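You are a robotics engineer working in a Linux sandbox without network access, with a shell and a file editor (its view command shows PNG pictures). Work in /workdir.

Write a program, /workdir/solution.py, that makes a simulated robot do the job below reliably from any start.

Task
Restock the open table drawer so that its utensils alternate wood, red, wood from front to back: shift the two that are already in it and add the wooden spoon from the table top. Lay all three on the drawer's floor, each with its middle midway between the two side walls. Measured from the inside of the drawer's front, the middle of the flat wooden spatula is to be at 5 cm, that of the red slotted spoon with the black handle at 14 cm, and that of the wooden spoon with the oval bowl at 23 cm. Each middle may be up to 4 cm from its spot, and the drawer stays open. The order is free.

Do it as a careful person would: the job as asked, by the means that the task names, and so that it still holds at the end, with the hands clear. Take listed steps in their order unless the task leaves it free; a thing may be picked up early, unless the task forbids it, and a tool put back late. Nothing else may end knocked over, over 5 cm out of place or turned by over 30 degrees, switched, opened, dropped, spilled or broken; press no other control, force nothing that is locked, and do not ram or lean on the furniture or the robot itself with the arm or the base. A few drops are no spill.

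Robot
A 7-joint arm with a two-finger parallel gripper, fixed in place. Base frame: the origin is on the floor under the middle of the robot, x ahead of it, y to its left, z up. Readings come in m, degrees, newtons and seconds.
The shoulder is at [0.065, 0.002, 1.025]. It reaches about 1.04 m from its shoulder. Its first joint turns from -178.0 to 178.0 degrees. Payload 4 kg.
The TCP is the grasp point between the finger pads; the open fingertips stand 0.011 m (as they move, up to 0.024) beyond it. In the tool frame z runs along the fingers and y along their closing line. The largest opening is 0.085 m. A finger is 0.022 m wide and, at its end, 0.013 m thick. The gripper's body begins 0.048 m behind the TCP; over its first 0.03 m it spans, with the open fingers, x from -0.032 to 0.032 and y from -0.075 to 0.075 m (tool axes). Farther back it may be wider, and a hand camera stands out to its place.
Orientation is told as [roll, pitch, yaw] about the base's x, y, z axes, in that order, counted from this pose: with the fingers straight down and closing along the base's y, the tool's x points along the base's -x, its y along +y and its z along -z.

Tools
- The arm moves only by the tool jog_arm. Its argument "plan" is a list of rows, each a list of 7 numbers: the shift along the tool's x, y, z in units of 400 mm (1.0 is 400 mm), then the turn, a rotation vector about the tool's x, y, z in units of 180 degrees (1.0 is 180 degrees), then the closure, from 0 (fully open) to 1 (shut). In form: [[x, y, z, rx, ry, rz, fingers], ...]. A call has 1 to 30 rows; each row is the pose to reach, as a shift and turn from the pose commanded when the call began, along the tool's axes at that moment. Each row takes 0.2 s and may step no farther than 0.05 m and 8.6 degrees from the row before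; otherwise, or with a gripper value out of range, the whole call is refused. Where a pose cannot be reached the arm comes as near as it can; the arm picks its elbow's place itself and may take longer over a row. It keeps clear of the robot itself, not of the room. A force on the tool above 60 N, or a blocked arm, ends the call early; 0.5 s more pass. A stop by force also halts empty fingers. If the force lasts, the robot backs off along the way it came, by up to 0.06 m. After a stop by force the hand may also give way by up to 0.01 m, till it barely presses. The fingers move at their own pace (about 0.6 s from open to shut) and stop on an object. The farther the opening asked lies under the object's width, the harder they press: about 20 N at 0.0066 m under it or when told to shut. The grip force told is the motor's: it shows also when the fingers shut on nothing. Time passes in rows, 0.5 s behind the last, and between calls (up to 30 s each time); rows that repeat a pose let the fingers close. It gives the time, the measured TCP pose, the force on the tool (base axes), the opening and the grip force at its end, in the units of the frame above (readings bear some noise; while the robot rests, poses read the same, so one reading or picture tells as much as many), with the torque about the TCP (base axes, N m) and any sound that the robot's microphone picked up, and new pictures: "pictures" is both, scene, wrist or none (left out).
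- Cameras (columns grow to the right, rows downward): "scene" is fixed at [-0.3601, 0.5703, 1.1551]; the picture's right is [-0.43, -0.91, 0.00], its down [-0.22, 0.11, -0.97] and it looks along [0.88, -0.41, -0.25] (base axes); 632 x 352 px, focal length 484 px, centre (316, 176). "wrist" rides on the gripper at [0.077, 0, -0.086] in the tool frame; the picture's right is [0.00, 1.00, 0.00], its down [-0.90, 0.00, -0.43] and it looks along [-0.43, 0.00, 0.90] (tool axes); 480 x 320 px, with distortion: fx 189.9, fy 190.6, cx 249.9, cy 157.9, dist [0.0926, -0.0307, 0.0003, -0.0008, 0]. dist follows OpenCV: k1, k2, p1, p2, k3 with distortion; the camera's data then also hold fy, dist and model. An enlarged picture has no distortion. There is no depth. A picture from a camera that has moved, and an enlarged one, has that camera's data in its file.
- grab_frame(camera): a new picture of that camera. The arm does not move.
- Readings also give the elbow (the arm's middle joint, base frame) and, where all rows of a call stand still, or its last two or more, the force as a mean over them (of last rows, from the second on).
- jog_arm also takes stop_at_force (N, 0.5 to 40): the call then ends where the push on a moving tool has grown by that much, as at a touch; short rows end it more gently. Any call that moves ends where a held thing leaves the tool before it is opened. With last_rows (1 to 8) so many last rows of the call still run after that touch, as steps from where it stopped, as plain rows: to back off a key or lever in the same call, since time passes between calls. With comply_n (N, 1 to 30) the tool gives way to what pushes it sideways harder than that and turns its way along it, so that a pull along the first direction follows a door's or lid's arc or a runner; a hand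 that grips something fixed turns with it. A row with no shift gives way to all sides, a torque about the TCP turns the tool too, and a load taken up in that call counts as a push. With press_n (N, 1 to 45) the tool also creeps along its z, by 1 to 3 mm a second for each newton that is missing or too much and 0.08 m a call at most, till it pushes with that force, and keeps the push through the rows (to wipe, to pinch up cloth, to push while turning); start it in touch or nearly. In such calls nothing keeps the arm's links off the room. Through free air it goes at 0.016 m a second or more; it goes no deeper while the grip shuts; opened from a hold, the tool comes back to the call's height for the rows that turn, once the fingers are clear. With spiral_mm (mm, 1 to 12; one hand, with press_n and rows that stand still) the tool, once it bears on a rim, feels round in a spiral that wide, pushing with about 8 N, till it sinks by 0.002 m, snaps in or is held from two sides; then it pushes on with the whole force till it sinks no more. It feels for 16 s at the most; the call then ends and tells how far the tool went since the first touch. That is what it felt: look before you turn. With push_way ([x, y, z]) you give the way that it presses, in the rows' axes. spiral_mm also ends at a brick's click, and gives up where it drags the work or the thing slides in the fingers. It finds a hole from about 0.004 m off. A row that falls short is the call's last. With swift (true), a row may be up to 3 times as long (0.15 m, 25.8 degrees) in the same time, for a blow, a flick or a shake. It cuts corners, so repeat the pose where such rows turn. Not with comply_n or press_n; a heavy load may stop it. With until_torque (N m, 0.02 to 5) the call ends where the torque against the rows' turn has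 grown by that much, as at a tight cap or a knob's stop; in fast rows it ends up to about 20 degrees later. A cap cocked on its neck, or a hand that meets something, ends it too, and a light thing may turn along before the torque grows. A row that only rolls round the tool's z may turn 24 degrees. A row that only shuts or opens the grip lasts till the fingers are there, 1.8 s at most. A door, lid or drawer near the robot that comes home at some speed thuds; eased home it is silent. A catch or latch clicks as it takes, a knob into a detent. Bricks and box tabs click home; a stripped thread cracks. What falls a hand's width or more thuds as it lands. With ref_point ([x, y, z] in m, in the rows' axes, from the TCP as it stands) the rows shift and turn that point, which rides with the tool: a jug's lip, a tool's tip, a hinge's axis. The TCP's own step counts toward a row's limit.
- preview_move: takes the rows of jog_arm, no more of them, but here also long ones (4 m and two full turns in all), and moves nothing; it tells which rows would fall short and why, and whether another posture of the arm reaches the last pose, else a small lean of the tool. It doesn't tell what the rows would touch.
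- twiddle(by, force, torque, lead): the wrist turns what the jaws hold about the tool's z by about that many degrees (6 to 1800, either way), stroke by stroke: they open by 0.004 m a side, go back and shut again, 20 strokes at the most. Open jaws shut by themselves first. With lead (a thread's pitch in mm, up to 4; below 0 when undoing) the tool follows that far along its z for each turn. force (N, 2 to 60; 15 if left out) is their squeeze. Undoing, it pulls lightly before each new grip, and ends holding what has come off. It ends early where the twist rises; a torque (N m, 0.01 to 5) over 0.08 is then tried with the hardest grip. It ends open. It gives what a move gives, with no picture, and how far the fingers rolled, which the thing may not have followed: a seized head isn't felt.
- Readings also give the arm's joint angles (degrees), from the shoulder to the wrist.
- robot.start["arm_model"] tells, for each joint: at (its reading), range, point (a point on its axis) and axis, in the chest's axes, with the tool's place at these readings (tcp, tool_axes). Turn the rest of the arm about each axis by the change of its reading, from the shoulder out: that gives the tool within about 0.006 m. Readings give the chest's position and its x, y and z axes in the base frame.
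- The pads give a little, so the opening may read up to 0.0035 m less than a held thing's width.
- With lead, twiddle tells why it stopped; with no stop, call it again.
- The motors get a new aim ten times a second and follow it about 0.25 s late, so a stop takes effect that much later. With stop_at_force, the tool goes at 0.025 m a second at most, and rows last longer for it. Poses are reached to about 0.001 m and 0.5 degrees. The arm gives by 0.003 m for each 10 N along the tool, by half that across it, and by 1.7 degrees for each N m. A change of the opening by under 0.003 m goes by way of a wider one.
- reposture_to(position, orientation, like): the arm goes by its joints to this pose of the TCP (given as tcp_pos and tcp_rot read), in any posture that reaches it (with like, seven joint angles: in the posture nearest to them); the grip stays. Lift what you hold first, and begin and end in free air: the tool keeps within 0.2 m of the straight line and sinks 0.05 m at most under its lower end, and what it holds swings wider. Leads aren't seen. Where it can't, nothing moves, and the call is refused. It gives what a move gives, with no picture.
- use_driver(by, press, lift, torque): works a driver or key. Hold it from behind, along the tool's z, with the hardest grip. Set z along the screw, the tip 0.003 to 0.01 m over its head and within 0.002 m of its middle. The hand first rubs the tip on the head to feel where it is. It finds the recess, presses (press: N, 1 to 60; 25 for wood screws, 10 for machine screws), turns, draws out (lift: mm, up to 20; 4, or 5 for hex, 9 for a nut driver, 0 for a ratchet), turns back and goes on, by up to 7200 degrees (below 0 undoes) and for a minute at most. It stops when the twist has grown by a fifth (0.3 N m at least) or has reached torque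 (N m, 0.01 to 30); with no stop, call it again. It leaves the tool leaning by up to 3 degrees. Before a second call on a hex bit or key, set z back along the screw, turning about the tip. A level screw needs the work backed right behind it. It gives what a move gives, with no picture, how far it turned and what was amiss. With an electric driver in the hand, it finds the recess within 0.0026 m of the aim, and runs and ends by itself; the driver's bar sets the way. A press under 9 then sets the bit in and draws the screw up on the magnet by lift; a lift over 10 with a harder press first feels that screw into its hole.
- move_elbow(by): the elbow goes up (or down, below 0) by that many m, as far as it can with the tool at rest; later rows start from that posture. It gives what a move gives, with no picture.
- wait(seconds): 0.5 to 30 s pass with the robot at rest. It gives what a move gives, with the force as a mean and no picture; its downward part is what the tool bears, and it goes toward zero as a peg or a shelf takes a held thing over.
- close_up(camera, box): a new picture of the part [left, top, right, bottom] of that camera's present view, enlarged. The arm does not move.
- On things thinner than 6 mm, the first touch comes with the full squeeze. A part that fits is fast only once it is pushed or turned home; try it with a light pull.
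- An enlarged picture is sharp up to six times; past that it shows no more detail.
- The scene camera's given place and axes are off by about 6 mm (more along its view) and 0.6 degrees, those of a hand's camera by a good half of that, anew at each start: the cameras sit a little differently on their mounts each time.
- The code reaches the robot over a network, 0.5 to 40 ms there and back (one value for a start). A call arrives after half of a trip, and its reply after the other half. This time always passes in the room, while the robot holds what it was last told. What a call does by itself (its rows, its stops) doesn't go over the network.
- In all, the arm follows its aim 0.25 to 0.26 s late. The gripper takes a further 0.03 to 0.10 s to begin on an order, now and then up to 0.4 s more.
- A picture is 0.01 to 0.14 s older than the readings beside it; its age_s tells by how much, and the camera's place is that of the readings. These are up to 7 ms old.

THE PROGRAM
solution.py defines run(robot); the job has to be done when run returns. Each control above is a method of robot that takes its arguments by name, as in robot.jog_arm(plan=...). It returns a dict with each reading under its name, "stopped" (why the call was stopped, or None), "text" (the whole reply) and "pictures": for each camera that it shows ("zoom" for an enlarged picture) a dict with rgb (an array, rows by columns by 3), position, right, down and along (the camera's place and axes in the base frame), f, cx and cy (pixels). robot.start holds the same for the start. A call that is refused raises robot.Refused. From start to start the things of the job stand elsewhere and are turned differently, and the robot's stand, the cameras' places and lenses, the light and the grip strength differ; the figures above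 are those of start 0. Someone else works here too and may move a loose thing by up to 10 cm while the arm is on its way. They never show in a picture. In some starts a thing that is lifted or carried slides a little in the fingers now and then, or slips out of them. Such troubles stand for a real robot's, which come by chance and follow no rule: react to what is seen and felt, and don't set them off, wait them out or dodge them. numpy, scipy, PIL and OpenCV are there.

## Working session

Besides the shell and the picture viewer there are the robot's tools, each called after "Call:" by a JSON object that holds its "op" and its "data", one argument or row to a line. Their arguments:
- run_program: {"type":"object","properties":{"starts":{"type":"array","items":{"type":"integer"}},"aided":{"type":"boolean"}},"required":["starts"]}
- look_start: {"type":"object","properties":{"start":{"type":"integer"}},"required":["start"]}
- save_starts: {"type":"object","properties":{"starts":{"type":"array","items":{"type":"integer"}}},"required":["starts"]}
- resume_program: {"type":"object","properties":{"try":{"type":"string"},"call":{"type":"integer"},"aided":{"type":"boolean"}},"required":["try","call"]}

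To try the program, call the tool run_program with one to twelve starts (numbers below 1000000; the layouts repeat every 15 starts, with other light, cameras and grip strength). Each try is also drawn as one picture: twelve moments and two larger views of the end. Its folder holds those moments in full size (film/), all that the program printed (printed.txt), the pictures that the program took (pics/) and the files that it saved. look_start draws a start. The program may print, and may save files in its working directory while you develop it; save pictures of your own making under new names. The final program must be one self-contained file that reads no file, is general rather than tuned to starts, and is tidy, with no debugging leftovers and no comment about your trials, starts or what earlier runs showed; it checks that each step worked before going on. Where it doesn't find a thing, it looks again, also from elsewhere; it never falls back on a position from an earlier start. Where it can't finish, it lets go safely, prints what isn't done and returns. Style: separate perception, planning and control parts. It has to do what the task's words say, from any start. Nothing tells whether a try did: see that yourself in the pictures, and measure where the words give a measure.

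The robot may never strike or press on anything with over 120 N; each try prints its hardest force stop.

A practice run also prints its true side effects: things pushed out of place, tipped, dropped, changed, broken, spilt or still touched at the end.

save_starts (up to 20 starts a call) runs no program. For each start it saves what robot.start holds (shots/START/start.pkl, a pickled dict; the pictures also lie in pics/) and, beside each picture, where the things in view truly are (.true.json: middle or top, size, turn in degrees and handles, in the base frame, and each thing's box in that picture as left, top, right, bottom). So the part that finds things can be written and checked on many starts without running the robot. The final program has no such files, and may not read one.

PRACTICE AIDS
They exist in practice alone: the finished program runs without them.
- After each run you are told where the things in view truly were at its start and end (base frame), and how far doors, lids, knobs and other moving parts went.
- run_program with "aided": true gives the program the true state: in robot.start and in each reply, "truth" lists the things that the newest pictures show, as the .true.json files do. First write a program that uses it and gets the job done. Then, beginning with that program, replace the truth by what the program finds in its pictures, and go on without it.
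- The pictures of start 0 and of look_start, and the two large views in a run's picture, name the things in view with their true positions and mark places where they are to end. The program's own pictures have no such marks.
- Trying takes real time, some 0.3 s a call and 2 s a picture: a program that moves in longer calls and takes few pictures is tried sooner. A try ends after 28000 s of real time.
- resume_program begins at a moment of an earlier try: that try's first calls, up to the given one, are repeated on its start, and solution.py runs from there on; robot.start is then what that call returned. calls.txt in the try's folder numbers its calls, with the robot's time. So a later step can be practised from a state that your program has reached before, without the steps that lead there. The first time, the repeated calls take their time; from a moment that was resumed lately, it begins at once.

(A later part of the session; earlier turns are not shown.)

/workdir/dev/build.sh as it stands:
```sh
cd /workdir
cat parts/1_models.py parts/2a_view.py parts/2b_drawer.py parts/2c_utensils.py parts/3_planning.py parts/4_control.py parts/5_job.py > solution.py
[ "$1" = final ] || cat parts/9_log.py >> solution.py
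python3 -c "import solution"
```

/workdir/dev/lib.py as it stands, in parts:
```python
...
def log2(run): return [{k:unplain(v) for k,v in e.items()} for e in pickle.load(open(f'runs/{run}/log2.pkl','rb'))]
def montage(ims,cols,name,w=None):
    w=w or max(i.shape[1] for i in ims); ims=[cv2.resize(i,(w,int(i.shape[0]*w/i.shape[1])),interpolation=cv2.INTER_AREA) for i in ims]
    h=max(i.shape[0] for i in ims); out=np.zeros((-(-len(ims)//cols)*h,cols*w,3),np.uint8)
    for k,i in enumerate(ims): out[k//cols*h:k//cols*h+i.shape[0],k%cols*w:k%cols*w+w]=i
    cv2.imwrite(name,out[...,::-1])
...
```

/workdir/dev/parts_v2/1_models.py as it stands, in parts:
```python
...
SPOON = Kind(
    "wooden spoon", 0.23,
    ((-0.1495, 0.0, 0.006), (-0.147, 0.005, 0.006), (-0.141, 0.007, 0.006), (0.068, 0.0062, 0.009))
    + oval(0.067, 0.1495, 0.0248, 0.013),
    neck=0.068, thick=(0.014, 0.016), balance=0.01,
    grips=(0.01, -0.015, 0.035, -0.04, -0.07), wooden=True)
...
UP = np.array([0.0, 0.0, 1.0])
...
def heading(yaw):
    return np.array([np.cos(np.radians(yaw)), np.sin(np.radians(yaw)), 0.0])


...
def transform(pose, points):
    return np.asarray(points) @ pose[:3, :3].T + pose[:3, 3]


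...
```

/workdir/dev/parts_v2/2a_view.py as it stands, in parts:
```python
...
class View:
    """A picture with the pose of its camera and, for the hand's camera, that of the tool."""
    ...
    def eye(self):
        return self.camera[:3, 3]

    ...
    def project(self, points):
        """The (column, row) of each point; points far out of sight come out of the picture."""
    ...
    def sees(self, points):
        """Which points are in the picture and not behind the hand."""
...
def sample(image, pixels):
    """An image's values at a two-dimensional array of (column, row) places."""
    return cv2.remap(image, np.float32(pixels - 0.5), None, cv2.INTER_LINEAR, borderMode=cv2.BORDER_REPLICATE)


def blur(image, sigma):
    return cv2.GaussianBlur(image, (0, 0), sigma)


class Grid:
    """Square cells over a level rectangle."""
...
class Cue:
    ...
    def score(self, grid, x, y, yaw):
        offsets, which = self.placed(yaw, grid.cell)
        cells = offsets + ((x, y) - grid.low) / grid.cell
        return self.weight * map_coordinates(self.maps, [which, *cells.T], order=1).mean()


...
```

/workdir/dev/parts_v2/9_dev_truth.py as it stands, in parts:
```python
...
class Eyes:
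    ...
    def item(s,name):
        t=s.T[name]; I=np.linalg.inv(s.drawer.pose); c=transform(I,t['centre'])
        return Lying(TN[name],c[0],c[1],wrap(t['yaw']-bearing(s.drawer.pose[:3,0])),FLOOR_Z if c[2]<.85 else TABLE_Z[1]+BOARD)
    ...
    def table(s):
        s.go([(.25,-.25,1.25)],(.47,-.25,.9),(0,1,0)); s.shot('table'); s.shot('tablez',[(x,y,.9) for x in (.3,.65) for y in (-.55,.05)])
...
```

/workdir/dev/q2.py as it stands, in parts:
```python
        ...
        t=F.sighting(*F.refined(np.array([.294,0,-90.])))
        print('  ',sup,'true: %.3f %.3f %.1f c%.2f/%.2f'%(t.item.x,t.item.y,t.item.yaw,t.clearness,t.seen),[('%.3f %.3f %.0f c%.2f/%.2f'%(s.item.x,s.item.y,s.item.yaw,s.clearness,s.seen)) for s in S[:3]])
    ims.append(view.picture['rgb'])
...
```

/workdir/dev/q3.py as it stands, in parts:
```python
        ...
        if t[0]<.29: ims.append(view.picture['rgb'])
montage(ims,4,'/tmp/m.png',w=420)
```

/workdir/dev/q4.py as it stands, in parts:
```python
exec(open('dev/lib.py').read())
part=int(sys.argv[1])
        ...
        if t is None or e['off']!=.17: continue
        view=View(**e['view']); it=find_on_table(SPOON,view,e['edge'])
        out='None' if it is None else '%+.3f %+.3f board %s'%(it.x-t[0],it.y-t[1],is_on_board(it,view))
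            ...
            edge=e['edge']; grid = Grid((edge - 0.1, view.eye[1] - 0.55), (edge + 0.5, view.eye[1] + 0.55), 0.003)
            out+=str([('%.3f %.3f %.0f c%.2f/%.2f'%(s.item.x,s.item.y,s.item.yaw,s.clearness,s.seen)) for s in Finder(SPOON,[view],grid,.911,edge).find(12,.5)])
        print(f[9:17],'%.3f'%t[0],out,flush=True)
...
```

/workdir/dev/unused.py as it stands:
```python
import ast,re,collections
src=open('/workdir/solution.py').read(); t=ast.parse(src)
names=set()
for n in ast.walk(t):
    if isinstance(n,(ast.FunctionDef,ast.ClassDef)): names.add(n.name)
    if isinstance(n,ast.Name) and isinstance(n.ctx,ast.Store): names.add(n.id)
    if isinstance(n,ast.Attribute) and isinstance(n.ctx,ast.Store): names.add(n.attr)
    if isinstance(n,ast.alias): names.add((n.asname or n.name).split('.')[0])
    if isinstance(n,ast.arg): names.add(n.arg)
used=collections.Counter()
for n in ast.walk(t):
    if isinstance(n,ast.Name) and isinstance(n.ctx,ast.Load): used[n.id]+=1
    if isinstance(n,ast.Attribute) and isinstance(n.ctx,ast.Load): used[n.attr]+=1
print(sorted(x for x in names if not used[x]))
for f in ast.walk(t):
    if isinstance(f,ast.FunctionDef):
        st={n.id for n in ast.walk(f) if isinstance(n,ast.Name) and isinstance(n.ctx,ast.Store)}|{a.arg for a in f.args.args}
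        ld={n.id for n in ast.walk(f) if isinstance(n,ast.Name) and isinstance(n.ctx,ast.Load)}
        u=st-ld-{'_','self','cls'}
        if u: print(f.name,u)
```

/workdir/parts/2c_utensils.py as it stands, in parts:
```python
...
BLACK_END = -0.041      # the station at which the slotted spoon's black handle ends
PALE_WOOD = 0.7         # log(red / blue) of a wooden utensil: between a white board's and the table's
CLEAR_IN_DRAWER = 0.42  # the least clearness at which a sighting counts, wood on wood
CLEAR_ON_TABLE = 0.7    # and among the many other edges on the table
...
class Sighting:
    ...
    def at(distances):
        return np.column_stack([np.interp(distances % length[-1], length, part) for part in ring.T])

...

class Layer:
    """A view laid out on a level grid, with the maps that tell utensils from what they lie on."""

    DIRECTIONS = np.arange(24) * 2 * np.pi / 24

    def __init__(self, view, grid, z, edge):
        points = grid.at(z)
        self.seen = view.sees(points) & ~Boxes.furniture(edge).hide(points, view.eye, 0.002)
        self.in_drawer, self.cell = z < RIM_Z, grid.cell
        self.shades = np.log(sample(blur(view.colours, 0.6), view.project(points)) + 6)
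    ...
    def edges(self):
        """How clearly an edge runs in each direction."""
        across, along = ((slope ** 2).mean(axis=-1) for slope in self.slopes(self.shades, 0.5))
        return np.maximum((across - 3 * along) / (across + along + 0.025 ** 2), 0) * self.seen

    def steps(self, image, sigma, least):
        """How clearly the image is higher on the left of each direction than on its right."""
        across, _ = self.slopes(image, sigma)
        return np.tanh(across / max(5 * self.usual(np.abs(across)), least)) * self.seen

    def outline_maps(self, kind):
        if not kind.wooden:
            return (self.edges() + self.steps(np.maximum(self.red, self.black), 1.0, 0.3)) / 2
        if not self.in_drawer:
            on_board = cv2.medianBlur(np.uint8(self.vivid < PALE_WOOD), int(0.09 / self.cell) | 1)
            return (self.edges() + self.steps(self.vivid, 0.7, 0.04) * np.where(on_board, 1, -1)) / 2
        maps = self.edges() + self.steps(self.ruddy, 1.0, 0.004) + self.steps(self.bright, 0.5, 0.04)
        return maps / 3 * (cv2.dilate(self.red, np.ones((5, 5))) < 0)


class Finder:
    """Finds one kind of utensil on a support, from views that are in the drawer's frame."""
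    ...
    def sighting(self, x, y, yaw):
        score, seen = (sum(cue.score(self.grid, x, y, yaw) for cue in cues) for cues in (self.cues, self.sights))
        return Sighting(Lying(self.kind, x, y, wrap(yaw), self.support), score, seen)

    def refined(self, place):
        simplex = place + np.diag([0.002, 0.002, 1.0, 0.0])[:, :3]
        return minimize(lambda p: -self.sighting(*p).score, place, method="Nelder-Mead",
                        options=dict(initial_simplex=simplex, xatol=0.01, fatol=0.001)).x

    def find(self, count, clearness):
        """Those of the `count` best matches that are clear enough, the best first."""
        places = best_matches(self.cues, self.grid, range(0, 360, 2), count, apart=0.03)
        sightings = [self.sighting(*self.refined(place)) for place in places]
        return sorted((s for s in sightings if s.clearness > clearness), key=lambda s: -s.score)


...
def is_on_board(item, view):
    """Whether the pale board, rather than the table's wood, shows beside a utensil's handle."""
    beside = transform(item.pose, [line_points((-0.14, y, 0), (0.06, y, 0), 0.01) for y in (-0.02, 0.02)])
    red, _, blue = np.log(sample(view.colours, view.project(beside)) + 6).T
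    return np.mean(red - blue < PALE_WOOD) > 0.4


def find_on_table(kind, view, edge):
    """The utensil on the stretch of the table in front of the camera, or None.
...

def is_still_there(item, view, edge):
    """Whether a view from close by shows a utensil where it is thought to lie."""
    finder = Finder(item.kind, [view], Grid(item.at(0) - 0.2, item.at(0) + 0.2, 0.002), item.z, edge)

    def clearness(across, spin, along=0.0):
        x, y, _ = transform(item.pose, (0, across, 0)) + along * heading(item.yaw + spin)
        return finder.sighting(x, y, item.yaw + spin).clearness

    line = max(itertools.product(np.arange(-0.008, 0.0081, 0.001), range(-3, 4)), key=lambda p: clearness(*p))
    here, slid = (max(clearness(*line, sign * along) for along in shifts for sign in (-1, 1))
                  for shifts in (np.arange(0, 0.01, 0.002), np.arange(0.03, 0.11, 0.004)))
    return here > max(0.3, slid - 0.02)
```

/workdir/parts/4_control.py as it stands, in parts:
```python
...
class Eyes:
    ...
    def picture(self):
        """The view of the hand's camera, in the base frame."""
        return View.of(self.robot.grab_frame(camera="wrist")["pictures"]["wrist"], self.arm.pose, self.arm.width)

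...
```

Call:
{"op": "run_program", "data": {
  "starts": [402,404,407,409,411,403],
  "aided": true
}}

```text
start 402: the program ran to its end; ended at 716 s after 264 calls; force stops 0; side effects: none; picture: runs/033_start402/film.png
truly, at the start (base frame, m): wooden spatula middle [0.395, 0.435, 0.759], turned -90.0 degrees; spoon drawer top [0.463, 0.435, 0.754], turned -90.0 degrees; slotted spoon middle [0.54, 0.416, 0.765], turned -91.0 degrees; wooden spoon middle [0.724, 0.173, 0.919], turned -90.0 degrees
truly, at the end (base frame, m): wooden spatula middle [0.316, 0.433, 0.759], turned -91.0 degrees; spoon drawer top [0.463, 0.435, 0.754], turned -90.0 degrees; slotted spoon middle [0.402, 0.433, 0.765], turned -89.0 degrees; wooden spoon middle [0.559, 0.423, 0.908], turned -90.0 degrees; second table drawer middle [0.404, 0.435, 0.782], slid to 0.33 (shut 0.0, open 0.33)
truly, parts that move: second table drawer slides from 0 (shut) to 330 (open) mm: 330 at the start, 329.9 to 330 on the way, 330 at the end; third table drawer slides from 0 (shut) to 330 (open) mm: 0 at the start, 0 to 0 on the way, 0 at the end
Looking again: stopped in row 8: the held thing left the tool; the commanded pose is now the measured one
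Looking again: the wooden spatula isn't where it was
Looking again: stopped in row 5: the held thing left the tool; the commanded pose is now the measured one
B left at [ 0.299 -0.01   0.931]
Looking again: left on purpose
Not done: the wooden spoon wasn't seen in the drawer.

start 404: the program ran to its end; ended at 353 s after 161 calls; force stops 0; side effects: none; picture: runs/033_start404/film.png
truly, at the start (base frame, m): wooden spatula middle [0.145, 0.585, 0.759], turned -90.0 degrees; spoon drawer top [0.213, 0.585, 0.754], turned -90.0 degrees; slotted spoon middle [0.276, 0.623, 0.765], turned 111.0 degrees; wooden spoon middle [0.474, 0.323, 0.919], turned -90.0 degrees; second table drawer middle [0.154, 0.585, 0.782], slid to 0.33 (shut 0.0, open 0.33); worn chopping board middle [0.474, 0.323, 0.906], turned -93.0 degrees
truly, at the end (base frame, m): wooden spatula middle [0.068, 0.582, 0.759], turned -90.0 degrees; spoon drawer top [0.213, 0.585, 0.754], turned -90.0 degrees; slotted spoon middle [0.153, 0.585, 0.765], turned 90.0 degrees; wooden spoon middle [0.24, 0.582, 0.761], turned -89.0 degrees; second table drawer middle [0.154, 0.585, 0.782], slid to 0.33 (shut 0.0, open 0.33)
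truly, parts that move: second table drawer slides from 0 (shut) to 330 (open) mm: 330 at the start, 330 to 330 on the way, 330 at the end; third table drawer slides from 0 (shut) to 330 (open) mm: 0 at the start, 0 to 0 on the way, 0 at the end
B left at [ 0.308 -0.008  0.931]
Looking again: left on purpose
Looking again: the wooden spoon isn't where it was
A stop [ 0.263 -0.011  0.914] [-5.1, -0.5, -2.8] stopped in row 16: the force on the tool changed b
Done. Distances from the spots: wooden spatula 0.5 cm, red slotted spoon 0.4 cm, wooden spoon 0.2 cm.

start 407: the program ran to its end; ended at 411 s after 163 calls; force stops 0; side effects: none; picture: runs/033_start407/film.png
truly, at the start (base frame, m): wooden spatula middle [0.445, 0.311, 0.759], turned -135.0 degrees; spoon drawer top [0.494, 0.263, 0.754], turned -135.0 degrees; slotted spoon middle [0.567, 0.194, 0.765], turned 14.0 degrees; wooden spoon middle [0.493, -0.107, 0.919], turned -135.0 degrees; worn chopping board middle [0.493, -0.107, 0.906], turned -138.0 degrees; non-slip mat middle [0.598, -0.049, 0.901], turned -130.0 degrees
truly, at the end (base frame, m): wooden spatula middle [0.388, 0.369, 0.759], turned -137.0 degrees; spoon drawer top [0.494, 0.263, 0.754], turned -135.0 degrees; slotted spoon middle [0.448, 0.307, 0.765], turned 45.0 degrees; wooden spoon middle [0.512, 0.241, 0.761], turned -135.0 degrees; second table drawer middle [0.452, 0.305, 0.782], slid to 0.33 (shut 0.0, open 0.33)
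truly, parts that move: second table drawer slides from 0 (shut) to 330 (open) mm: 330 at the start, 330 to 330 on the way, 330 at the end; tortilla press lever turns from -1 (shut) to 112 (open) degrees: 112 at the start, 112 to 112 on the way, 112 at the end; third table drawer slides from 0 (shut) to 330 (open) mm: 0 at the start, 0 to 0 on the way, 0 at the end
B left at [0.302 0.014 0.931]
Looking again: left on purpose
Looking again: the wooden spoon isn't where it was
A stop [ 0.264 -0.01   0.916] [-4.8, 2.2, 0.6] stopped in row 16: the force on the tool changed b
Done. Distances from the spots: wooden spatula 0.3 cm, red slotted spoon 0.3 cm, wooden spoon 0.2 cm.

start 409: the program ran to its end; ended at 344 s after 146 calls; force stops 0; side effects: none; picture: runs/033_start409/film.png
truly, at the start (base frame, m): wooden spatula middle [0.685, -0.245, 0.759], turned 180.0 degrees; spoon drawer top [0.685, -0.313, 0.754], turned 180.0 degrees; slotted spoon middle [0.672, -0.378, 0.765], turned -166.0 degrees; wooden spoon middle [0.423, -0.574, 0.919], turned 180.0 degrees; third table drawer middle [0.11, -0.584, 0.782], slid to 0.0 (shut 0.0, open 0.33); worn chopping board middle [0.423, -0.574, 0.906], turned 177.0 degrees
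truly, at the end (base frame, m): wooden spatula middle [0.684, -0.171, 0.759], turned -180.0 degrees; spoon drawer top [0.685, -0.313, 0.754], turned 180.0 degrees; slotted spoon middle [0.683, -0.252, 0.765], turned -179.0 degrees; wooden spoon middle [0.684, -0.341, 0.761], turned -179.0 degrees; second table drawer middle [0.685, -0.254, 0.782], slid to 0.33 (shut 0.0, open 0.33)
truly, parts that move: third table drawer slides from 0 (shut) to 330 (open) mm: 0 at the start, 0 to 0 on the way, 0 at the end; second table drawer slides from 0 (shut) to 330 (open) mm: 330 at the start, 330 to 330 on the way, 330 at the end
Looking again: stopped in row 9: the held thing left the tool; the commanded pose is now the measured one
B left at [ 0.293 -0.01   0.931]
Looking again: left on purpose
A stop [ 0.263 -0.017  0.915] [-2.5, 6.3, -0.9] stopped in row 9: the force on the tool changed by
Done. Distances from the spots: wooden spatula 0.8 cm, red slotted spoon 0.1 cm, wooden spoon 0.2 cm.

start 411: the program ran to its end; ended at 350 s after 153 calls; force stops 0; side effects: none; picture: runs/033_start411/film.png
truly, at the start (base frame, m): wooden spatula middle [0.195, 0.585, 0.759], turned -90.0 degrees; spoon drawer top [0.263, 0.585, 0.754], turned -90.0 degrees; slotted spoon middle [0.359, 0.597, 0.765], turned 93.0 degrees; wooden spoon middle [0.524, 0.323, 0.919], turned -90.0 degrees
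truly, at the end (base frame, m): wooden spatula middle [0.123, 0.594, 0.759], turned -96.0 degrees; spoon drawer top [0.263, 0.585, 0.754], turned -90.0 degrees; slotted spoon middle [0.201, 0.583, 0.765], turned 90.0 degrees; wooden spoon middle [0.289, 0.58, 0.761], turned -90.0 degrees; second table drawer middle [0.204, 0.585, 0.782], slid to 0.33 (shut 0.0, open 0.33)
truly, parts that move: second table drawer slides from 0 (shut) to 330 (open) mm: 330 at the start, 330 to 330 on the way, 330 at the end; third table drawer slides from 0 (shut) to 330 (open) mm: 0 at the start, 0 to 0 on the way, 0 at the end
Looking again: the wooden spatula isn't where it was
B left at [0.309 0.015 0.931]
Looking again: left on purpose
Looking again: the wooden spoon isn't where it was
A stop [ 0.263 -0.009  0.916] [-8.5, -1.6, -1.3] stopped in row 16: the force on the tool changed b
Done. Distances from the spots: wooden spatula 1.6 cm, red slotted spoon 0.1 cm, wooden spoon 0.3 cm.

start 403: the program ran to its end; ended at 368 s after 139 calls; force stops 0; side effects: none; picture: runs/033_start403/film.png
truly, at the start (base frame, m): wooden spatula middle [0.445, 0.385, 0.759], turned -90.0 degrees; spoon drawer top [0.513, 0.385, 0.754], turned -90.0 degrees; slotted spoon middle [0.615, 0.399, 0.765], turned -71.0 degrees; wooden spoon middle [0.774, 0.123, 0.919], turned -90.0 degrees
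truly, at the end (base frame, m): wooden spatula middle [0.367, 0.384, 0.759], turned -91.0 degrees; spoon drawer top [0.513, 0.385, 0.754], turned -90.0 degrees; slotted spoon middle [0.452, 0.384, 0.765], turned -89.0 degrees; wooden spoon middle [0.544, 0.379, 0.761], turned -90.0 degrees; second table drawer middle [0.454, 0.385, 0.782], slid to 0.33 (shut 0.0, open 0.33)
truly, parts that move: second table drawer slides from 0 (shut) to 330 (open) mm: 330 at the start, 330 to 330 on the way, 330 at the end; third table drawer slides from 0 (shut) to 330 (open) mm: 0 at the start, 0 to 0 on the way, 0 at the end
Looking again: the wooden spatula isn't where it was
B left at [0.305 0.006 0.931]
Looking again: left on purpose
A stop [ 0.301 -0.011  0.928] [-0.7, 0.9, -0.9] stopped in row 12: the force on the tool changed b
Done. Distances from the spots: wooden spatula 0.6 cm, red slotted spoon 0.1 cm, wooden spoon 0.5 cm.
```

```bash
cd /workdir && cat > dev/q5.py <<'EOF'
exec(open('dev/lib.py').read())
L=[e for e in log2('033_start402') if e['tag']=='find_on_table']
ims=[]
for e in L[2:8]:
    k,view,edge=e['args']; grid = Grid((edge - 0.1, view.eye[1] - 0.55), (edge + 0.5, view.eye[1] + 0.55), 0.003)
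    print(view.eye.round(2))
    for sup in (.911,.9):
        F=Finder(SPOON,[view],grid,sup,edge); S=F.find(12,0)
        p=F.refined(np.array([.296,-.012,-90.])); t=F.sighting(*p)
        print('  ',sup,'true: %.3f %.3f %.1f c%.2f/%.2f'%(t.item.x,t.item.y,t.item.yaw,t.clearness,t.seen),[round(2*c.score(grid,*p),2) for c in F.cues],[('%.3f %.3f %.0f c%.2f/%.2f'%(s.item.x,s.item.y,s.item.yaw,s.clearness,s.seen)) for s in S[:2]])
    ims.append(view.picture['rgb'])
e=L[4]; k,view,edge=e['args']; grid = Grid((edge - 0.08, -.25), (edge + 0.12, .25), 0.001); lay=Layer(view,grid,.907,edge)
def n(a,lo,hi): return np.repeat(np.uint8(np.clip((a[::-1,::-1]-lo)/(hi-lo),0,1)*255)[...,None],3,2)
ims+=[np.uint8(np.exp(lay.shades[::-1,::-1])-6),n(lay.vivid,.5,2.2),n(lay.shades[...,2],2.5,5)]
montage(ims,3,'/tmp/m.png',w=560)
EOF
python3 dev/q5.py
```

```text
[ 0.22 -0.06  1.22]
   0.911 true: 0.298 -0.018 -87.3 c0.54/1.00 [np.float32(0.33), np.float32(0.76)] ['0.296 0.028 -88 c0.55/1.00', '0.298 -0.018 -87 c0.54/1.00']
   0.9 true: 0.297 -0.012 -90.5 c0.50/1.00 [np.float32(0.13), np.float32(0.87)] ['0.299 0.028 -88 c0.56/1.00', '0.611 -0.224 -90 c0.55/1.00']
[ 0.24 -0.31  1.23]
   0.911 true: 0.297 0.002 -85.5 c0.42/0.66 [np.float32(0.29), np.float32(0.27)] ['0.291 -0.449 86 c0.64/1.00', '0.289 -0.479 85 c0.61/0.92']
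   0.9 true: 0.299 -0.010 -91.6 c0.30/0.72 [np.float32(0.07), np.float32(0.36)] ['0.292 -0.448 86 c0.64/1.00', '0.292 -0.479 86 c0.60/0.95']
[ 0.12 -0.03  1.23]
   0.911 true: 0.293 -0.017 -88.8 c0.60/1.00 [np.float32(0.32), np.float32(0.88)] ['0.294 -0.065 -88 c0.62/1.00', '0.293 -0.041 -89 c0.61/1.00']
   0.9 true: 0.297 -0.011 -91.4 c0.57/1.00 [np.float32(0.17), np.float32(0.97)] ['0.299 -0.074 -88 c0.63/1.00', '0.299 0.072 89 c0.61/1.00']
[0.24 0.22 1.23]
   0.911 true: 0.297 -0.009 -89.9 c0.30/0.15 [np.float32(0.0), np.float32(0.24)] ['0.661 0.281 -143 c0.46/1.00', '0.738 0.302 -105 c0.41/1.00']
   0.9 true: 0.298 -0.013 -90.9 c0.35/0.17 [np.float32(0.0), np.float32(0.28)] ['0.675 0.281 -143 c0.46/0.97', '0.653 0.274 -146 c0.41/1.00']
[ 0.12 -0.15  1.25]
   0.911 true: 0.295 -0.021 -88.6 c0.59/1.00 [np.float32(0.31), np.float32(0.88)] ['0.295 0.056 88 c0.62/1.00', '0.296 -0.075 -88 c0.60/1.00']
   0.9 true: 0.298 -0.010 -91.7 c0.58/1.00 [np.float32(0.23), np.float32(0.92)] ['0.301 0.065 89 c0.64/1.00', '0.301 0.024 -87 c0.59/1.00']
[ 0.22 -0.06  1.22]
   0.911 true: 0.297 -0.019 -88.0 c0.54/1.00 [np.float32(0.31), np.float32(0.77)] ['0.296 0.028 -88 c0.55/1.00', '0.298 -0.018 -88 c0.54/1.00']
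   0.9 true: 0.297 -0.012 -90.6 c0.50/1.00 [np.float32(0.12), np.float32(0.88)] ['0.299 0.028 -88 c0.56/1.00', '0.301 -0.020 -87 c0.54/1.00']
```

View /tmp/m.png

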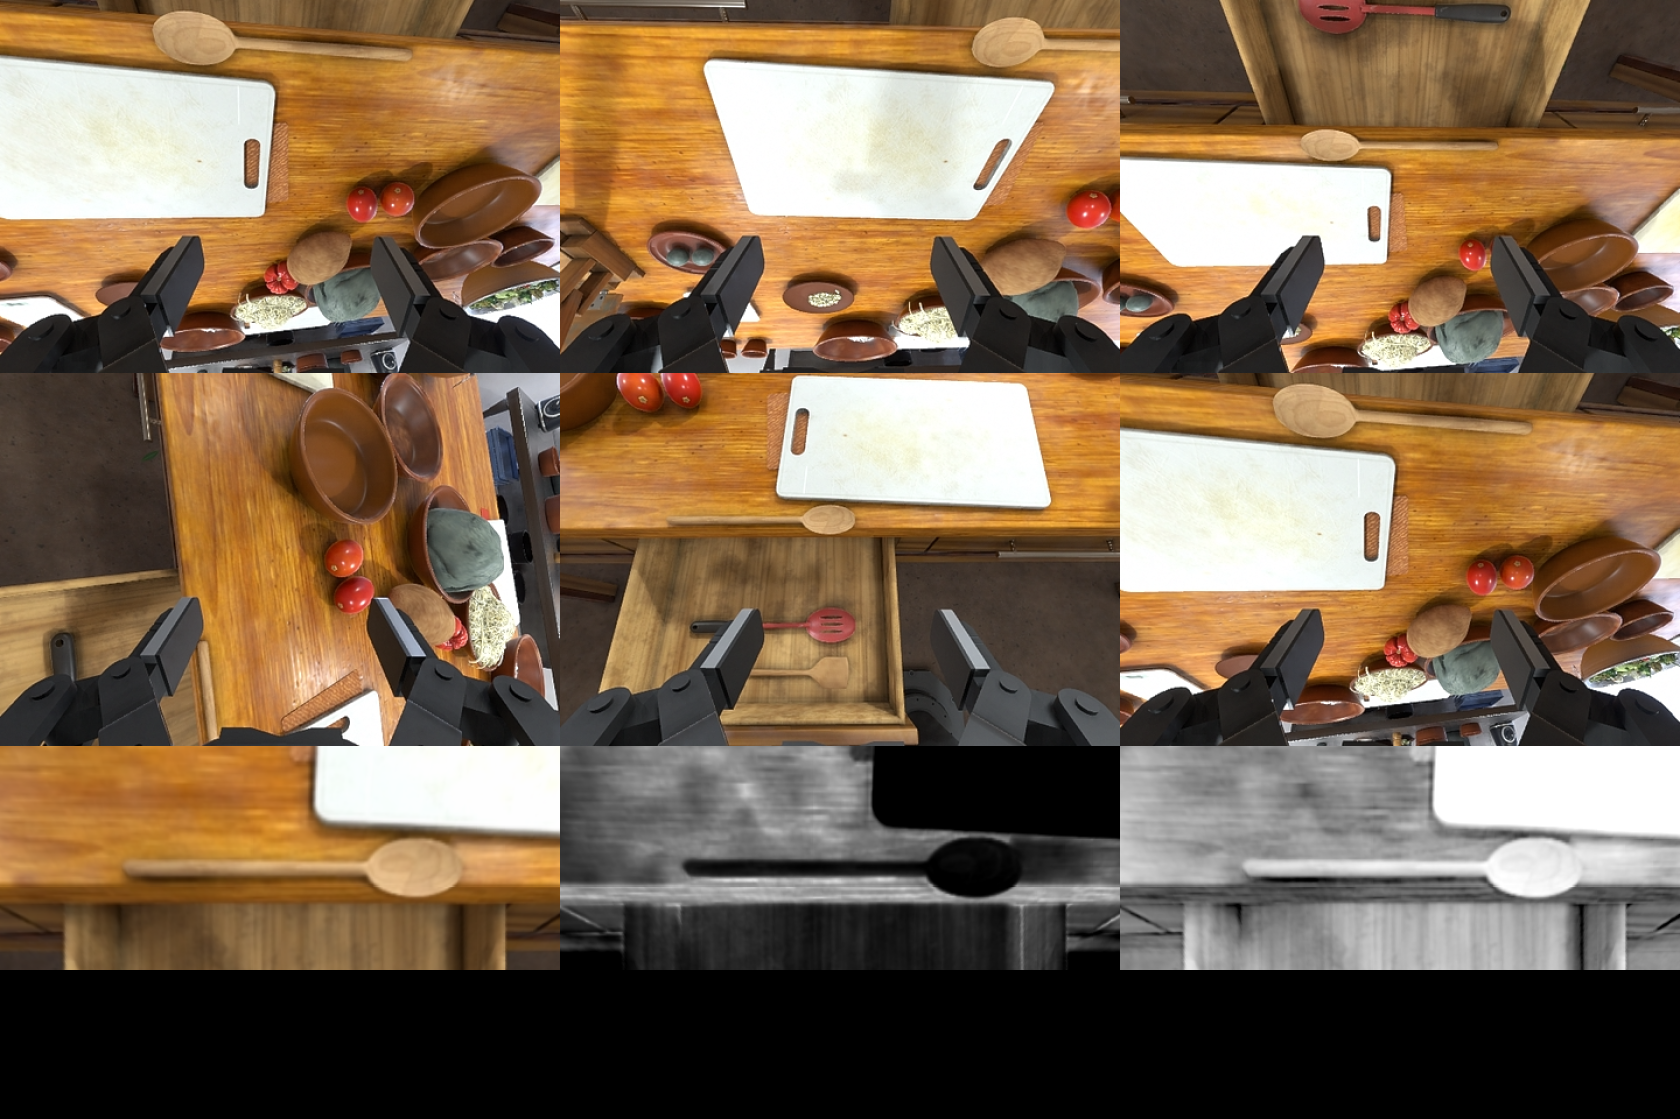

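```bash
cd /workdir && cat > dev/q6.py <<'EOF'
exec(open('dev/lib.py').read())
runs=[f.split('/')[1] for f in sorted(glob.glob('runs/*/log2.pkl'))]
data=[]
for r in runs:
    for e in log2(r):
        if e['tag']=='find_on_table': data.append(dict(run=r,view=[a for a in e['args'] if isinstance(a,View)][0].__dict__,edge=e['drawer'].edge,truth=None))
for f in sorted(glob.glob('runs/032*/edge.pkl')):
    for e in pickle.load(open(f,'rb')):
        if e['off']==.17: data.append(dict(run=f[5:17],view=e['view'],edge=e['edge'],truth=e['truth']))
pickle.dump(data,open('/tmp/table.pkl','wb')); print(len(data))
seen=set(); rows=[]
for e in data:
    if e['run'] in seen: continue
    view=View(**e['view']); it=find_on_table(SPOON,view,e['edge'])
    if it is None or it.x<.42: continue
    seen.add(e['run'])
    def viv(p):
        p=np.array(p)[None]; r,_,b=np.log(sample(view.colours,view.project(p))+6).T; v=(r-b).ravel()[view.sees(p[0])]; return np.percentile(v,[5,50,95]) if len(v) else [np.nan]*3
    rows.append([*viv([(x,y,.911) for x in (.38,.40,.53,.55) for y in np.linspace(-.35,-.15,9)]),*viv([it.at(s)+.012*UP for s in np.linspace(-.13,.14,30)]),*viv([(x,y,.9) for x in (.31,.33,.62) for y in np.linspace(-.45,0.1,19)])])
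rows=np.array(rows); print(len(rows)); print(np.nanpercentile(rows,[0,10,50,90,100],axis=0).round(2))
EOF
python3 dev/q6.py
```

```text
192
41
[[-0.09 -0.03  0.01  0.47  0.49  0.51 -0.    1.15  1.45]
 [-0.    0.02  0.09  0.51  0.53  0.58  0.07  1.22  1.64]
 [ 0.04  0.1   0.17  0.62  0.65  0.71  0.14  1.36  1.77]
 [ 0.11  0.15  0.25  0.7   0.78  0.83  0.45  1.44  1.92]
 [ 0.27  0.34  0.43  0.82  0.9   0.98  0.61  1.58  1.99]]
```

```bash
cd /workdir && cat > dev/q7.py <<'EOF'
exec(open('dev/lib.py').read())
data=pickle.load(open('/tmp/table.pkl','rb')); part=int(sys.argv[1])
old=Layer.outline_maps
def variant(sig):
    def f(self,kind):
        on_board=blur((self.vivid-PALE_WOOD)*self.seen,sig/self.cell)<0
        return (self.edges()+self.steps(self.vivid,0.7,0.04)*np.where(on_board,1,-1))/2
    return f
V={'old':old,'s8':variant(.008),'s15':variant(.015)}
hard=('010','033','032','023','022','012_start69','012_start77')
data=[e for i,e in enumerate(data) if e['run'].startswith(hard) or i%4==0]
for e in data[part::2]:
    view=View(**e['view']); edge=e['edge']; grid = Grid((edge - 0.1, view.eye[1] - 0.55), (edge + 0.5, view.eye[1] + 0.55), 0.003); out=[]
    for n,f in V.items():
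        Layer.outline_maps=f
        S=Finder(SPOON,[view],grid,.911,edge).find(8,0)
        out.append([(s.item.x,s.item.y,s.item.yaw,s.clearness,s.seen) for s in S])
    print(json.dumps([e['run'],np.array(out,float).round(3).tolist()]),flush=True)
EOF
(python3 dev/q7.py 0 > /tmp/q70.txt 2>&1 & python3 dev/q7.py 1 > /tmp/q71.txt 2>&1; wait); wc -l /tmp/q7?.txt
```

```text
Still running in the background as job /tmp/bash_jobs.1000/31d95438d86b (pid 7788).
```

```bash
cd /workdir && cat > dev/q8.py <<'EOF'
import json,numpy as np,collections
R=[json.loads(l) for f in ('/tmp/q70.txt','/tmp/q71.txt') for l in open(f)]
R=[(r,np.array(a)) for r,a in R]; print(len(R))
T=[];F=[]
for r,a in R:
    full=a[:,:,3]*(a[:,:,4]>.45); k=np.unravel_index(full.argmax(),full.shape); b=a[k]
    has=b[3]>.74
    same=(np.hypot(a[...,0]-b[0],a[...,1]-b[1])<.02)&(abs((a[...,2]-b[2]+180)%360-180)<8)
    near=(abs(a[...,0]-b[0])<.03)&(abs(a[...,1]-b[1])<.25)
    if has: T.append((r,b[0],b[4],(a[...,3]*same).max(1)))
    F.append((r,(a[...,3]*~(near&has)).max(1)))
t=np.array([x[3] for x in T]); f=np.array([x[1] for x in F])
print('true',len(t)); print(np.percentile(t,[0,5,10,25,50],axis=0).round(2))
print('false'); print(np.percentile(f,[50,90,95,99,100],axis=0).round(2))
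for x in T:
    if x[3].min()<.76: print(x)
for x in F:
    if x[1].max()>.64: print('F',x)
EOF
python3 dev/q8.py
```

```text
147
true 134
[[0.   0.   0.68]
 [0.6  0.78 0.77]
 [0.71 0.81 0.8 ]
 [0.79 0.85 0.84]
 [0.85 0.87 0.86]]
false
[[0.48 0.46 0.46]
 [0.56 0.57 0.56]
 [0.6  0.59 0.57]
 [0.67 0.69 0.64]
 [0.73 0.71 0.67]]
('014_start91', np.float64(0.459), np.float64(0.765), array([0.858, 0.718, 0.843]))
('022_start122', np.float64(0.361), np.float64(1.0), array([0.75 , 0.905, 0.811]))
('023_start127', np.float64(0.287), np.float64(1.0), array([0.747, 0.898, 0.899]))
('033_start402', np.float64(0.293), np.float64(1.0), array([0.542, 0.77 , 0.679]))
('033_start402', np.float64(0.292), np.float64(1.0), array([0.598, 0.777, 0.744]))
('033_start402', np.float64(0.293), np.float64(1.0), array([0.576, 0.873, 0.806]))
('033_start402', np.float64(0.298), np.float64(0.461), array([0.  , 0.  , 0.85]))
('033_start402', np.float64(0.293), np.float64(1.0), array([0.614, 0.81 , 0.706]))
('033_start402', np.float64(0.293), np.float64(1.0), array([0.59 , 0.877, 0.808]))
('033_start403', np.float64(0.3), np.float64(1.0), array([0.751, 0.871, 0.814]))
('033_start407', np.float64(0.295), np.float64(1.0), array([0.742, 0.888, 0.808]))
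('032_start402', np.float64(0.281), np.float64(1.0), array([0.604, 0.776, 0.785]))
('032_start407', np.float64(0.288), np.float64(1.0), array([0.729, 0.867, 0.867]))
('032_start411', np.float64(0.291), np.float64(1.0), array([0.739, 0.853, 0.852]))
('022_start122', np.float64(0.362), np.float64(1.0), array([0.733, 0.904, 0.795]))
('023_start127', np.float64(0.288), np.float64(0.906), array([0.661, 0.777, 0.795]))
('033_start402', np.float64(0.294), np.float64(1.0), array([0.543, 0.77 , 0.679]))
('033_start402', np.float64(0.292), np.float64(1.0), array([0.598, 0.797, 0.746]))
('033_start402', np.float64(0.293), np.float64(1.0), array([0.591, 0.878, 0.805]))
('033_start402', np.float64(0.299), np.float64(0.511), array([0.   , 0.918, 0.891]))
('033_start407', np.float64(0.299), np.float64(0.906), array([0.705, 0.855, 0.858]))
('032_start402', np.float64(0.282), np.float64(1.0), array([0.607, 0.779, 0.793]))
('032_start407', np.float64(0.288), np.float64(1.0), array([0.745, 0.867, 0.867]))
('032_start411', np.float64(0.292), np.float64(1.0), array([0.731, 0.867, 0.868]))
F ('033_start402', array([0.63 , 0.69 , 0.662]))
F ('010_start60', array([0.698, 0.707, 0.574]))
F ('033_start402', array([0.639, 0.689, 0.673]))
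F ('033_start409', array([0.727, 0.459, 0.468]))
```

```bash
cd /workdir && python3 - <<'EOF'
p='parts/2c_utensils.py'; s=open(p).read()
s=s.replace("            on_board = cv2.medianBlur(np.uint8(self.vivid < PALE_WOOD), int(0.09 / self.cell) | 1)\n","            on_board = blur((self.vivid - PALE_WOOD) * self.seen, 0.011 / self.cell) < 0\n")
open(p,'w').write(s)
EOF
cat > dev/q9.py <<'EOF'
exec(open('dev/lib.py').read())
new=Layer.outline_maps
def old(self,kind):
    on_board = cv2.medianBlur(np.uint8(self.vivid < PALE_WOOD), int(0.09 / self.cell) | 1)
    return (self.edges() + self.steps(self.vivid, 0.7, 0.04) * np.where(on_board, 1, -1)) / 2
def parts(item,view,edge):
    finder = Finder(item.kind, [view], Grid(item.at(0) - 0.2, item.at(0) + 0.2, 0.002), item.z, edge)
    def clearness(across, spin, along=0.0):
        x, y, _ = transform(item.pose, (0, across, 0)) + along * heading(item.yaw + spin)
        return finder.sighting(x, y, item.yaw + spin).clearness
    line = max(itertools.product(np.arange(-0.008, 0.0081, 0.001), range(-3, 4)), key=lambda p: clearness(*p))
    here, slid = (max(clearness(*line, sign * along) for along in shifts for sign in (-1, 1))
                  for shifts in (np.arange(0, 0.01, 0.002), np.arange(0.03, 0.11, 0.004)))
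    return '%.2f %.2f %s'%(here,slid,'ok' if here > max(0.3, slid - 0.02) else 'NO')
runs=[f.split('/')[1] for f in sorted(glob.glob('runs/*/log2.pkl'))]
for r in runs:
    for e in log2(r):
        if e['tag']!='is_still_there' or e['args'][0].in_drawer: continue
        it,view=e['args'][:2]; edge=e['drawer'].edge; o=[]
        for f in (old,new):
            Layer.outline_maps=f; o.append(parts(it,view,edge))
        print(r,'%.3f %.3f'%(it.x,it.y),*o,'| table z',parts(replace(it,z=.9),view,edge) if it.x<.36 and abs(it.y)<.1 else '',sep='  ',flush=True)
EOF
python3 dev/q9.py > /tmp/q9.txt; wc -l /tmp/q9.txt; grep -c "ok.*ok" /tmp/q9.txt; grep -E "NO|table z  0" /tmp/q9.txt; awk '{print $7}' /tmp/q9.txt | sort -n | head -20 | xargs
```

```text
63 /tmp/q9.txt
57
012_start69  0.317 0.002  0.71 0.69 ok  0.71 0.70 ok  | table z  0.79 0.78 ok
012_start77  0.351 0.000  0.67 0.63 ok  0.71 0.67 ok  | table z  0.80 0.76 ok
012_start77  0.351 -0.001  0.69 0.64 ok  0.71 0.66 ok  | table z  0.78 0.75 ok
014_start91  0.458 -0.262  0.81 0.71 ok  0.55 0.60 NO  | table z  
014_start91  0.454 -0.262  0.80 0.66 ok  0.58 0.64 NO  | table z  
014_start91  0.449 -0.262  0.81 0.64 ok  0.49 0.55 NO  | table z  
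014_start91  0.445 -0.259  0.79 0.65 ok  0.52 0.59 NO  | table z  
022_start123  0.355 -0.087  0.74 0.65 ok  0.81 0.72 ok  | table z  0.83 0.76 ok
022_start125  0.349 -0.002  0.74 0.71 ok  0.79 0.73 ok  | table z  0.80 0.76 ok
022_start126  0.325 -0.001  0.63 0.63 ok  0.60 0.64 NO  | table z  0.74 0.70 ok
023_start127  0.287 0.004  0.35 0.38 NO  0.48 0.47 ok  | table z  0.72 0.54 ok
033_start403  0.306 0.011  0.61 0.63 ok  0.74 0.73 ok  | table z  0.92 0.85 ok
033_start404  0.457 -0.261  0.81 0.69 ok  0.64 0.66 NO  | table z  
033_start404  0.308 -0.004  0.63 0.69 NO  0.63 0.70 NO  | table z  0.80 0.76 ok
033_start407  0.300 0.016  0.51 0.59 NO  0.64 0.59 ok  | table z  0.85 0.67 ok
033_start409  0.290 -0.003  0.44 0.45 ok  0.55 0.53 ok  | table z  0.67 0.65 ok
033_start411  0.308 0.017  0.48 0.65 NO  0.68 0.63 ok  | table z  0.82 0.69 ok
0.48 0.49 0.52 0.55 0.55 0.58 0.60 0.63 0.64 0.64 0.68 0.71 0.71 0.71 0.73 0.74 0.77 0.79 0.81 0.81
```

```bash
cd /workdir && cat > dev/q10.py <<'EOF'
exec(open('dev/lib.py').read())
def mk(vote):
    def f(self,kind): return (self.edges()+self.steps(self.vivid,0.7,0.04)*np.where(vote(self),1,-1))/2
    return f
def hard(lo,hi,sig): return lambda s: blur(np.float32(np.sign(np.clip(s.vivid,lo,hi)-s.vivid)*s.seen),sig/s.cell)>0
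def soft(p,sig): return lambda s: blur((s.vivid-p)*s.seen,sig/s.cell)<0
V={'old':lambda s:cv2.medianBlur(np.uint8(s.vivid < PALE_WOOD), int(0.09 / s.cell) | 1),'s11':soft(.7,.011),'s11b':soft(.8,.011),'s15b':soft(.8,.015),'h10':hard(.45,1.05,.01),'h15':hard(.45,1.05,.015),'h10b':hard(.5,1.15,.01),'h15b':hard(.5,1.15,.015)}
print(list(V))
if sys.argv[1]=='0':
  def parts(item,view,edge):
    finder = Finder(item.kind, [view], Grid(item.at(0) - 0.2, item.at(0) + 0.2, 0.002), item.z, edge)
    def clearness(across, spin, along=0.0):
        x, y, _ = transform(item.pose, (0, across, 0)) + along * heading(item.yaw + spin)
        return finder.sighting(x, y, item.yaw + spin).clearness
    line = max(itertools.product(np.arange(-0.008, 0.0081, 0.001), range(-3, 4)), key=lambda p: clearness(*p))
    here, slid = (max(clearness(*line, sign * along) for along in shifts for sign in (-1, 1))
                  for shifts in (np.arange(0, 0.01, 0.002), np.arange(0.03, 0.11, 0.004)))
    return here,here-slid
  A=[];B=[]
  for r in [f.split('/')[1] for f in sorted(glob.glob('runs/*/log2.pkl'))]:
    for e in log2(r):
        if e['tag']!='is_still_there' or e['args'][0].in_drawer: continue
        it,view=e['args'][:2]; o=[]
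        for f in V.values():
            Layer.outline_maps=mk(f); o.append(parts(it,view,e['drawer'].edge))
        (A if it.y<-.15 else B).append(o)
  for X in (A,B):
    X=np.array(X); print(len(X)); print(np.percentile(X[...,0],[0,10,50],axis=0).round(2)); print(np.percentile(X[...,1],[0,10,50],axis=0).round(2)); print((X[...,1]<-.02).sum(0))
else:
  data=pickle.load(open('/tmp/table.pkl','rb'))
  hardr=('010','033','032','023','022','012_start69','012_start77')
  data=[e for i,e in enumerate(data) if e['run'].startswith(hardr) or i%4==0]
  A=[];B=[]
  for part in (0,1):
    for e,l in zip(data[part::2],open(f'/tmp/q7{part}.txt')):
        a=np.array(json.loads(l)[1]); full=a[:,:,3]*(a[:,:,4]>.6); b=a[np.unravel_index(full.argmax(),full.shape)]
        if b[3]<.74 or b[4]<.6: continue
        view=View(**e['view']); grid=Grid(b[:2]-.2,b[:2]+.2,.003); o=[]
        for f in V.values():
            Layer.outline_maps=mk(f); F=Finder(SPOON,[view],grid,.911,e['edge']); o.append(F.sighting(*F.refined(b[:3])).clearness)
        (A if b[1]<-.15 else B).append(o)
  for X in (A,B): print(len(X)); print(np.percentile(X,[0,10,50],axis=0).round(2))
EOF
(python3 dev/q10.py 0 > /tmp/a0.txt 2>&1 & python3 dev/q10.py 1 > /tmp/a1.txt 2>&1; wait); cat /tmp/a0.txt /tmp/a1.txt
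```

```text
['old', 's11', 's11b', 's15b', 'h10', 'h15', 'h10b', 'h15b']
50
[[0.79 0.49 0.76 0.71 0.79 0.79 0.79 0.79]
 [0.81 0.72 0.81 0.81 0.81 0.81 0.81 0.81]
 [0.84 0.84 0.84 0.84 0.84 0.84 0.84 0.84]]
[[ 0.02 -0.07  0.02  0.02  0.02  0.02  0.02  0.02]
 [ 0.05  0.01  0.05  0.05  0.05  0.05  0.05  0.05]
 [ 0.13  0.12  0.13  0.13  0.13  0.13  0.13  0.13]]
[0 5 0 0 0 0 0 0]
13
[[0.35 0.48 0.48 0.48 0.47 0.47 0.47 0.47]
 [0.45 0.56 0.55 0.55 0.56 0.57 0.56 0.56]
 [0.63 0.71 0.7  0.7  0.71 0.71 0.71 0.71]]
[[-0.17 -0.06 -0.06 -0.06 -0.05 -0.06 -0.05 -0.06]
 [-0.08 -0.03 -0.05 -0.06  0.    0.   -0.02 -0.02]
 [-0.    0.03  0.03  0.02  0.03  0.03  0.03  0.03]]
[4 2 3 3 1 1 2 2]
['old', 's11', 's11b', 's15b', 'h10', 'h15', 'h10b', 'h15b']
66
[[0.79 0.79 0.79 0.79 0.79 0.79 0.79 0.79]
 [0.86 0.87 0.87 0.87 0.87 0.87 0.86 0.87]
 [0.91 0.91 0.91 0.91 0.91 0.91 0.91 0.91]]
61
[[0.47 0.72 0.6  0.57 0.79 0.76 0.74 0.67]
 [0.59 0.78 0.72 0.65 0.82 0.8  0.81 0.76]
 [0.8  0.85 0.84 0.83 0.86 0.84 0.86 0.83]]
```

```bash
cd /workdir && python3 - <<'EOF'
p='parts/2c_utensils.py'; s=open(p).read()
s=s.replace("PALE_WOOD = 0.7         # log(red / blue) of a wooden utensil: between a white board's and the table's\n","PALE_WOOD = 0.45, 1.05  # log(red / blue) of a wooden utensil: over a white board's, under the table's\n")
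s=s.replace("            on_board = blur((self.vivid - PALE_WOOD) * self.seen, 0.011 / self.cell) < 0\n            return (self.edges() + self.steps(self.vivid, 0.7, 0.04) * np.where(on_board, 1, -1)) / 2\n",
"            on_board = blur(paler_than_wood(self.vivid) * self.seen, 0.01 / self.cell) > 0\n            return (self.edges() + self.steps(self.vivid, 0.7, 0.04) * np.where(on_board, 1, -1)) / 2\n")
s=s.replace('''class Layer:
''','''def paler_than_wood(vivid):
    """1 for the colour of a board, -1 for the table's and 0 for a wooden utensil's."""
    return np.sign(np.clip(vivid, *PALE_WOOD) - vivid)


class Layer:
''')
s=s.replace("    return np.mean(red - blue < PALE_WOOD) > 0.4\n","    return paler_than_wood(red - blue).mean() > -0.2\n")
open(p,'w').write(s)
EOF
cat > dev/q7.py <<'EOF'
exec(open('dev/lib.py').read())
data=pickle.load(open('/tmp/table.pkl','rb')); part=int(sys.argv[1])
for e in data[part::2]:
    view=View(**e['view']); edge=e['edge']; grid = Grid((edge - 0.1, view.eye[1] - 0.55), (edge + 0.5, view.eye[1] + 0.55), 0.003)
    S=Finder(SPOON,[view],grid,.911,edge).find(12,0)
    print(json.dumps([e['run'],np.array([[(s.item.x,s.item.y,s.item.yaw,s.clearness,s.seen,is_on_board(s.item,view)) for s in S]],float).round(3).tolist()]),flush=True)
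EOF
(python3 dev/q7.py 0 > /tmp/q70.txt 2>&1 & python3 dev/q7.py 1 > /tmp/q71.txt 2>&1; wait); python3 dev/q8.py; python3 - <<'EOF'
import json,numpy as np,collections
R=[json.loads(l) for f in ('/tmp/q70.txt','/tmp/q71.txt') for l in open(f)]
c=collections.Counter()
for r,a in R:
    s=[x for x in a[0] if x[3]>.7]
    if s: c[(round(s[0][0],2),round(s[0][1],1),round(s[0][2]/10)*10,s[0][5])]+=1
    else: c['none']+=1
for k in sorted(c,key=str): print(k,c[k])
EOF
```

```text
192
true 181
[[0.77]
 [0.82]
 [0.84]
 [0.85]
 [0.87]]
false
[[0.46]
 [0.57]
 [0.6 ]
 [0.67]
 [0.69]]
F ('011_start64', array([0.69]))
F ('023_start127', array([0.668]))
F ('033_start402', array([0.681]))
F ('033_start404', array([0.661]))
(0.28, 0.0, -90, 0.0) 6
(0.29, 0.0, -90, 0.0) 20
(0.3, -0.0, -90, 0.0) 13
(0.3, -0.0, -90, 1.0) 2
(0.31, -0.0, -90, 0.0) 2
(0.32, 0.0, -90, 0.0) 12
(0.33, -0.0, -100, 0.0) 1
(0.33, -0.0, -90, 0.0) 1
(0.35, -0.0, -90, 0.0) 2
(0.35, -0.1, -90, 1.0) 1
(0.35, 0.0, -80, 0.0) 4
(0.36, -0.1, -90, 1.0) 1
(0.36, -0.3, -90, 1.0) 6
(0.36, -0.4, -90, 1.0) 1
(0.36, 0.0, -90, 0.0) 2
(0.4, -0.2, -90, 1.0) 6
(0.4, -0.3, -90, 1.0) 6
(0.43, -0.2, -90, 1.0) 1
(0.43, -0.3, -90, 1.0) 1
(0.45, -0.2, -90, 1.0) 1
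(0.45, -0.3, -90, 1.0) 6
(0.46, -0.2, -90, 1.0) 1
(0.46, -0.3, -90, 1.0) 79
(0.46, -0.4, -90, 1.0) 4
(0.47, -0.3, -90, 1.0) 2
none 11
```

```bash
cd /workdir && sh dev/build.sh && cat parts/9_edge2.py >> solution.py && python3 -c "import solution" && python3 dev/unused.py
```

```text
['_', '__init__', 'traceback']
```

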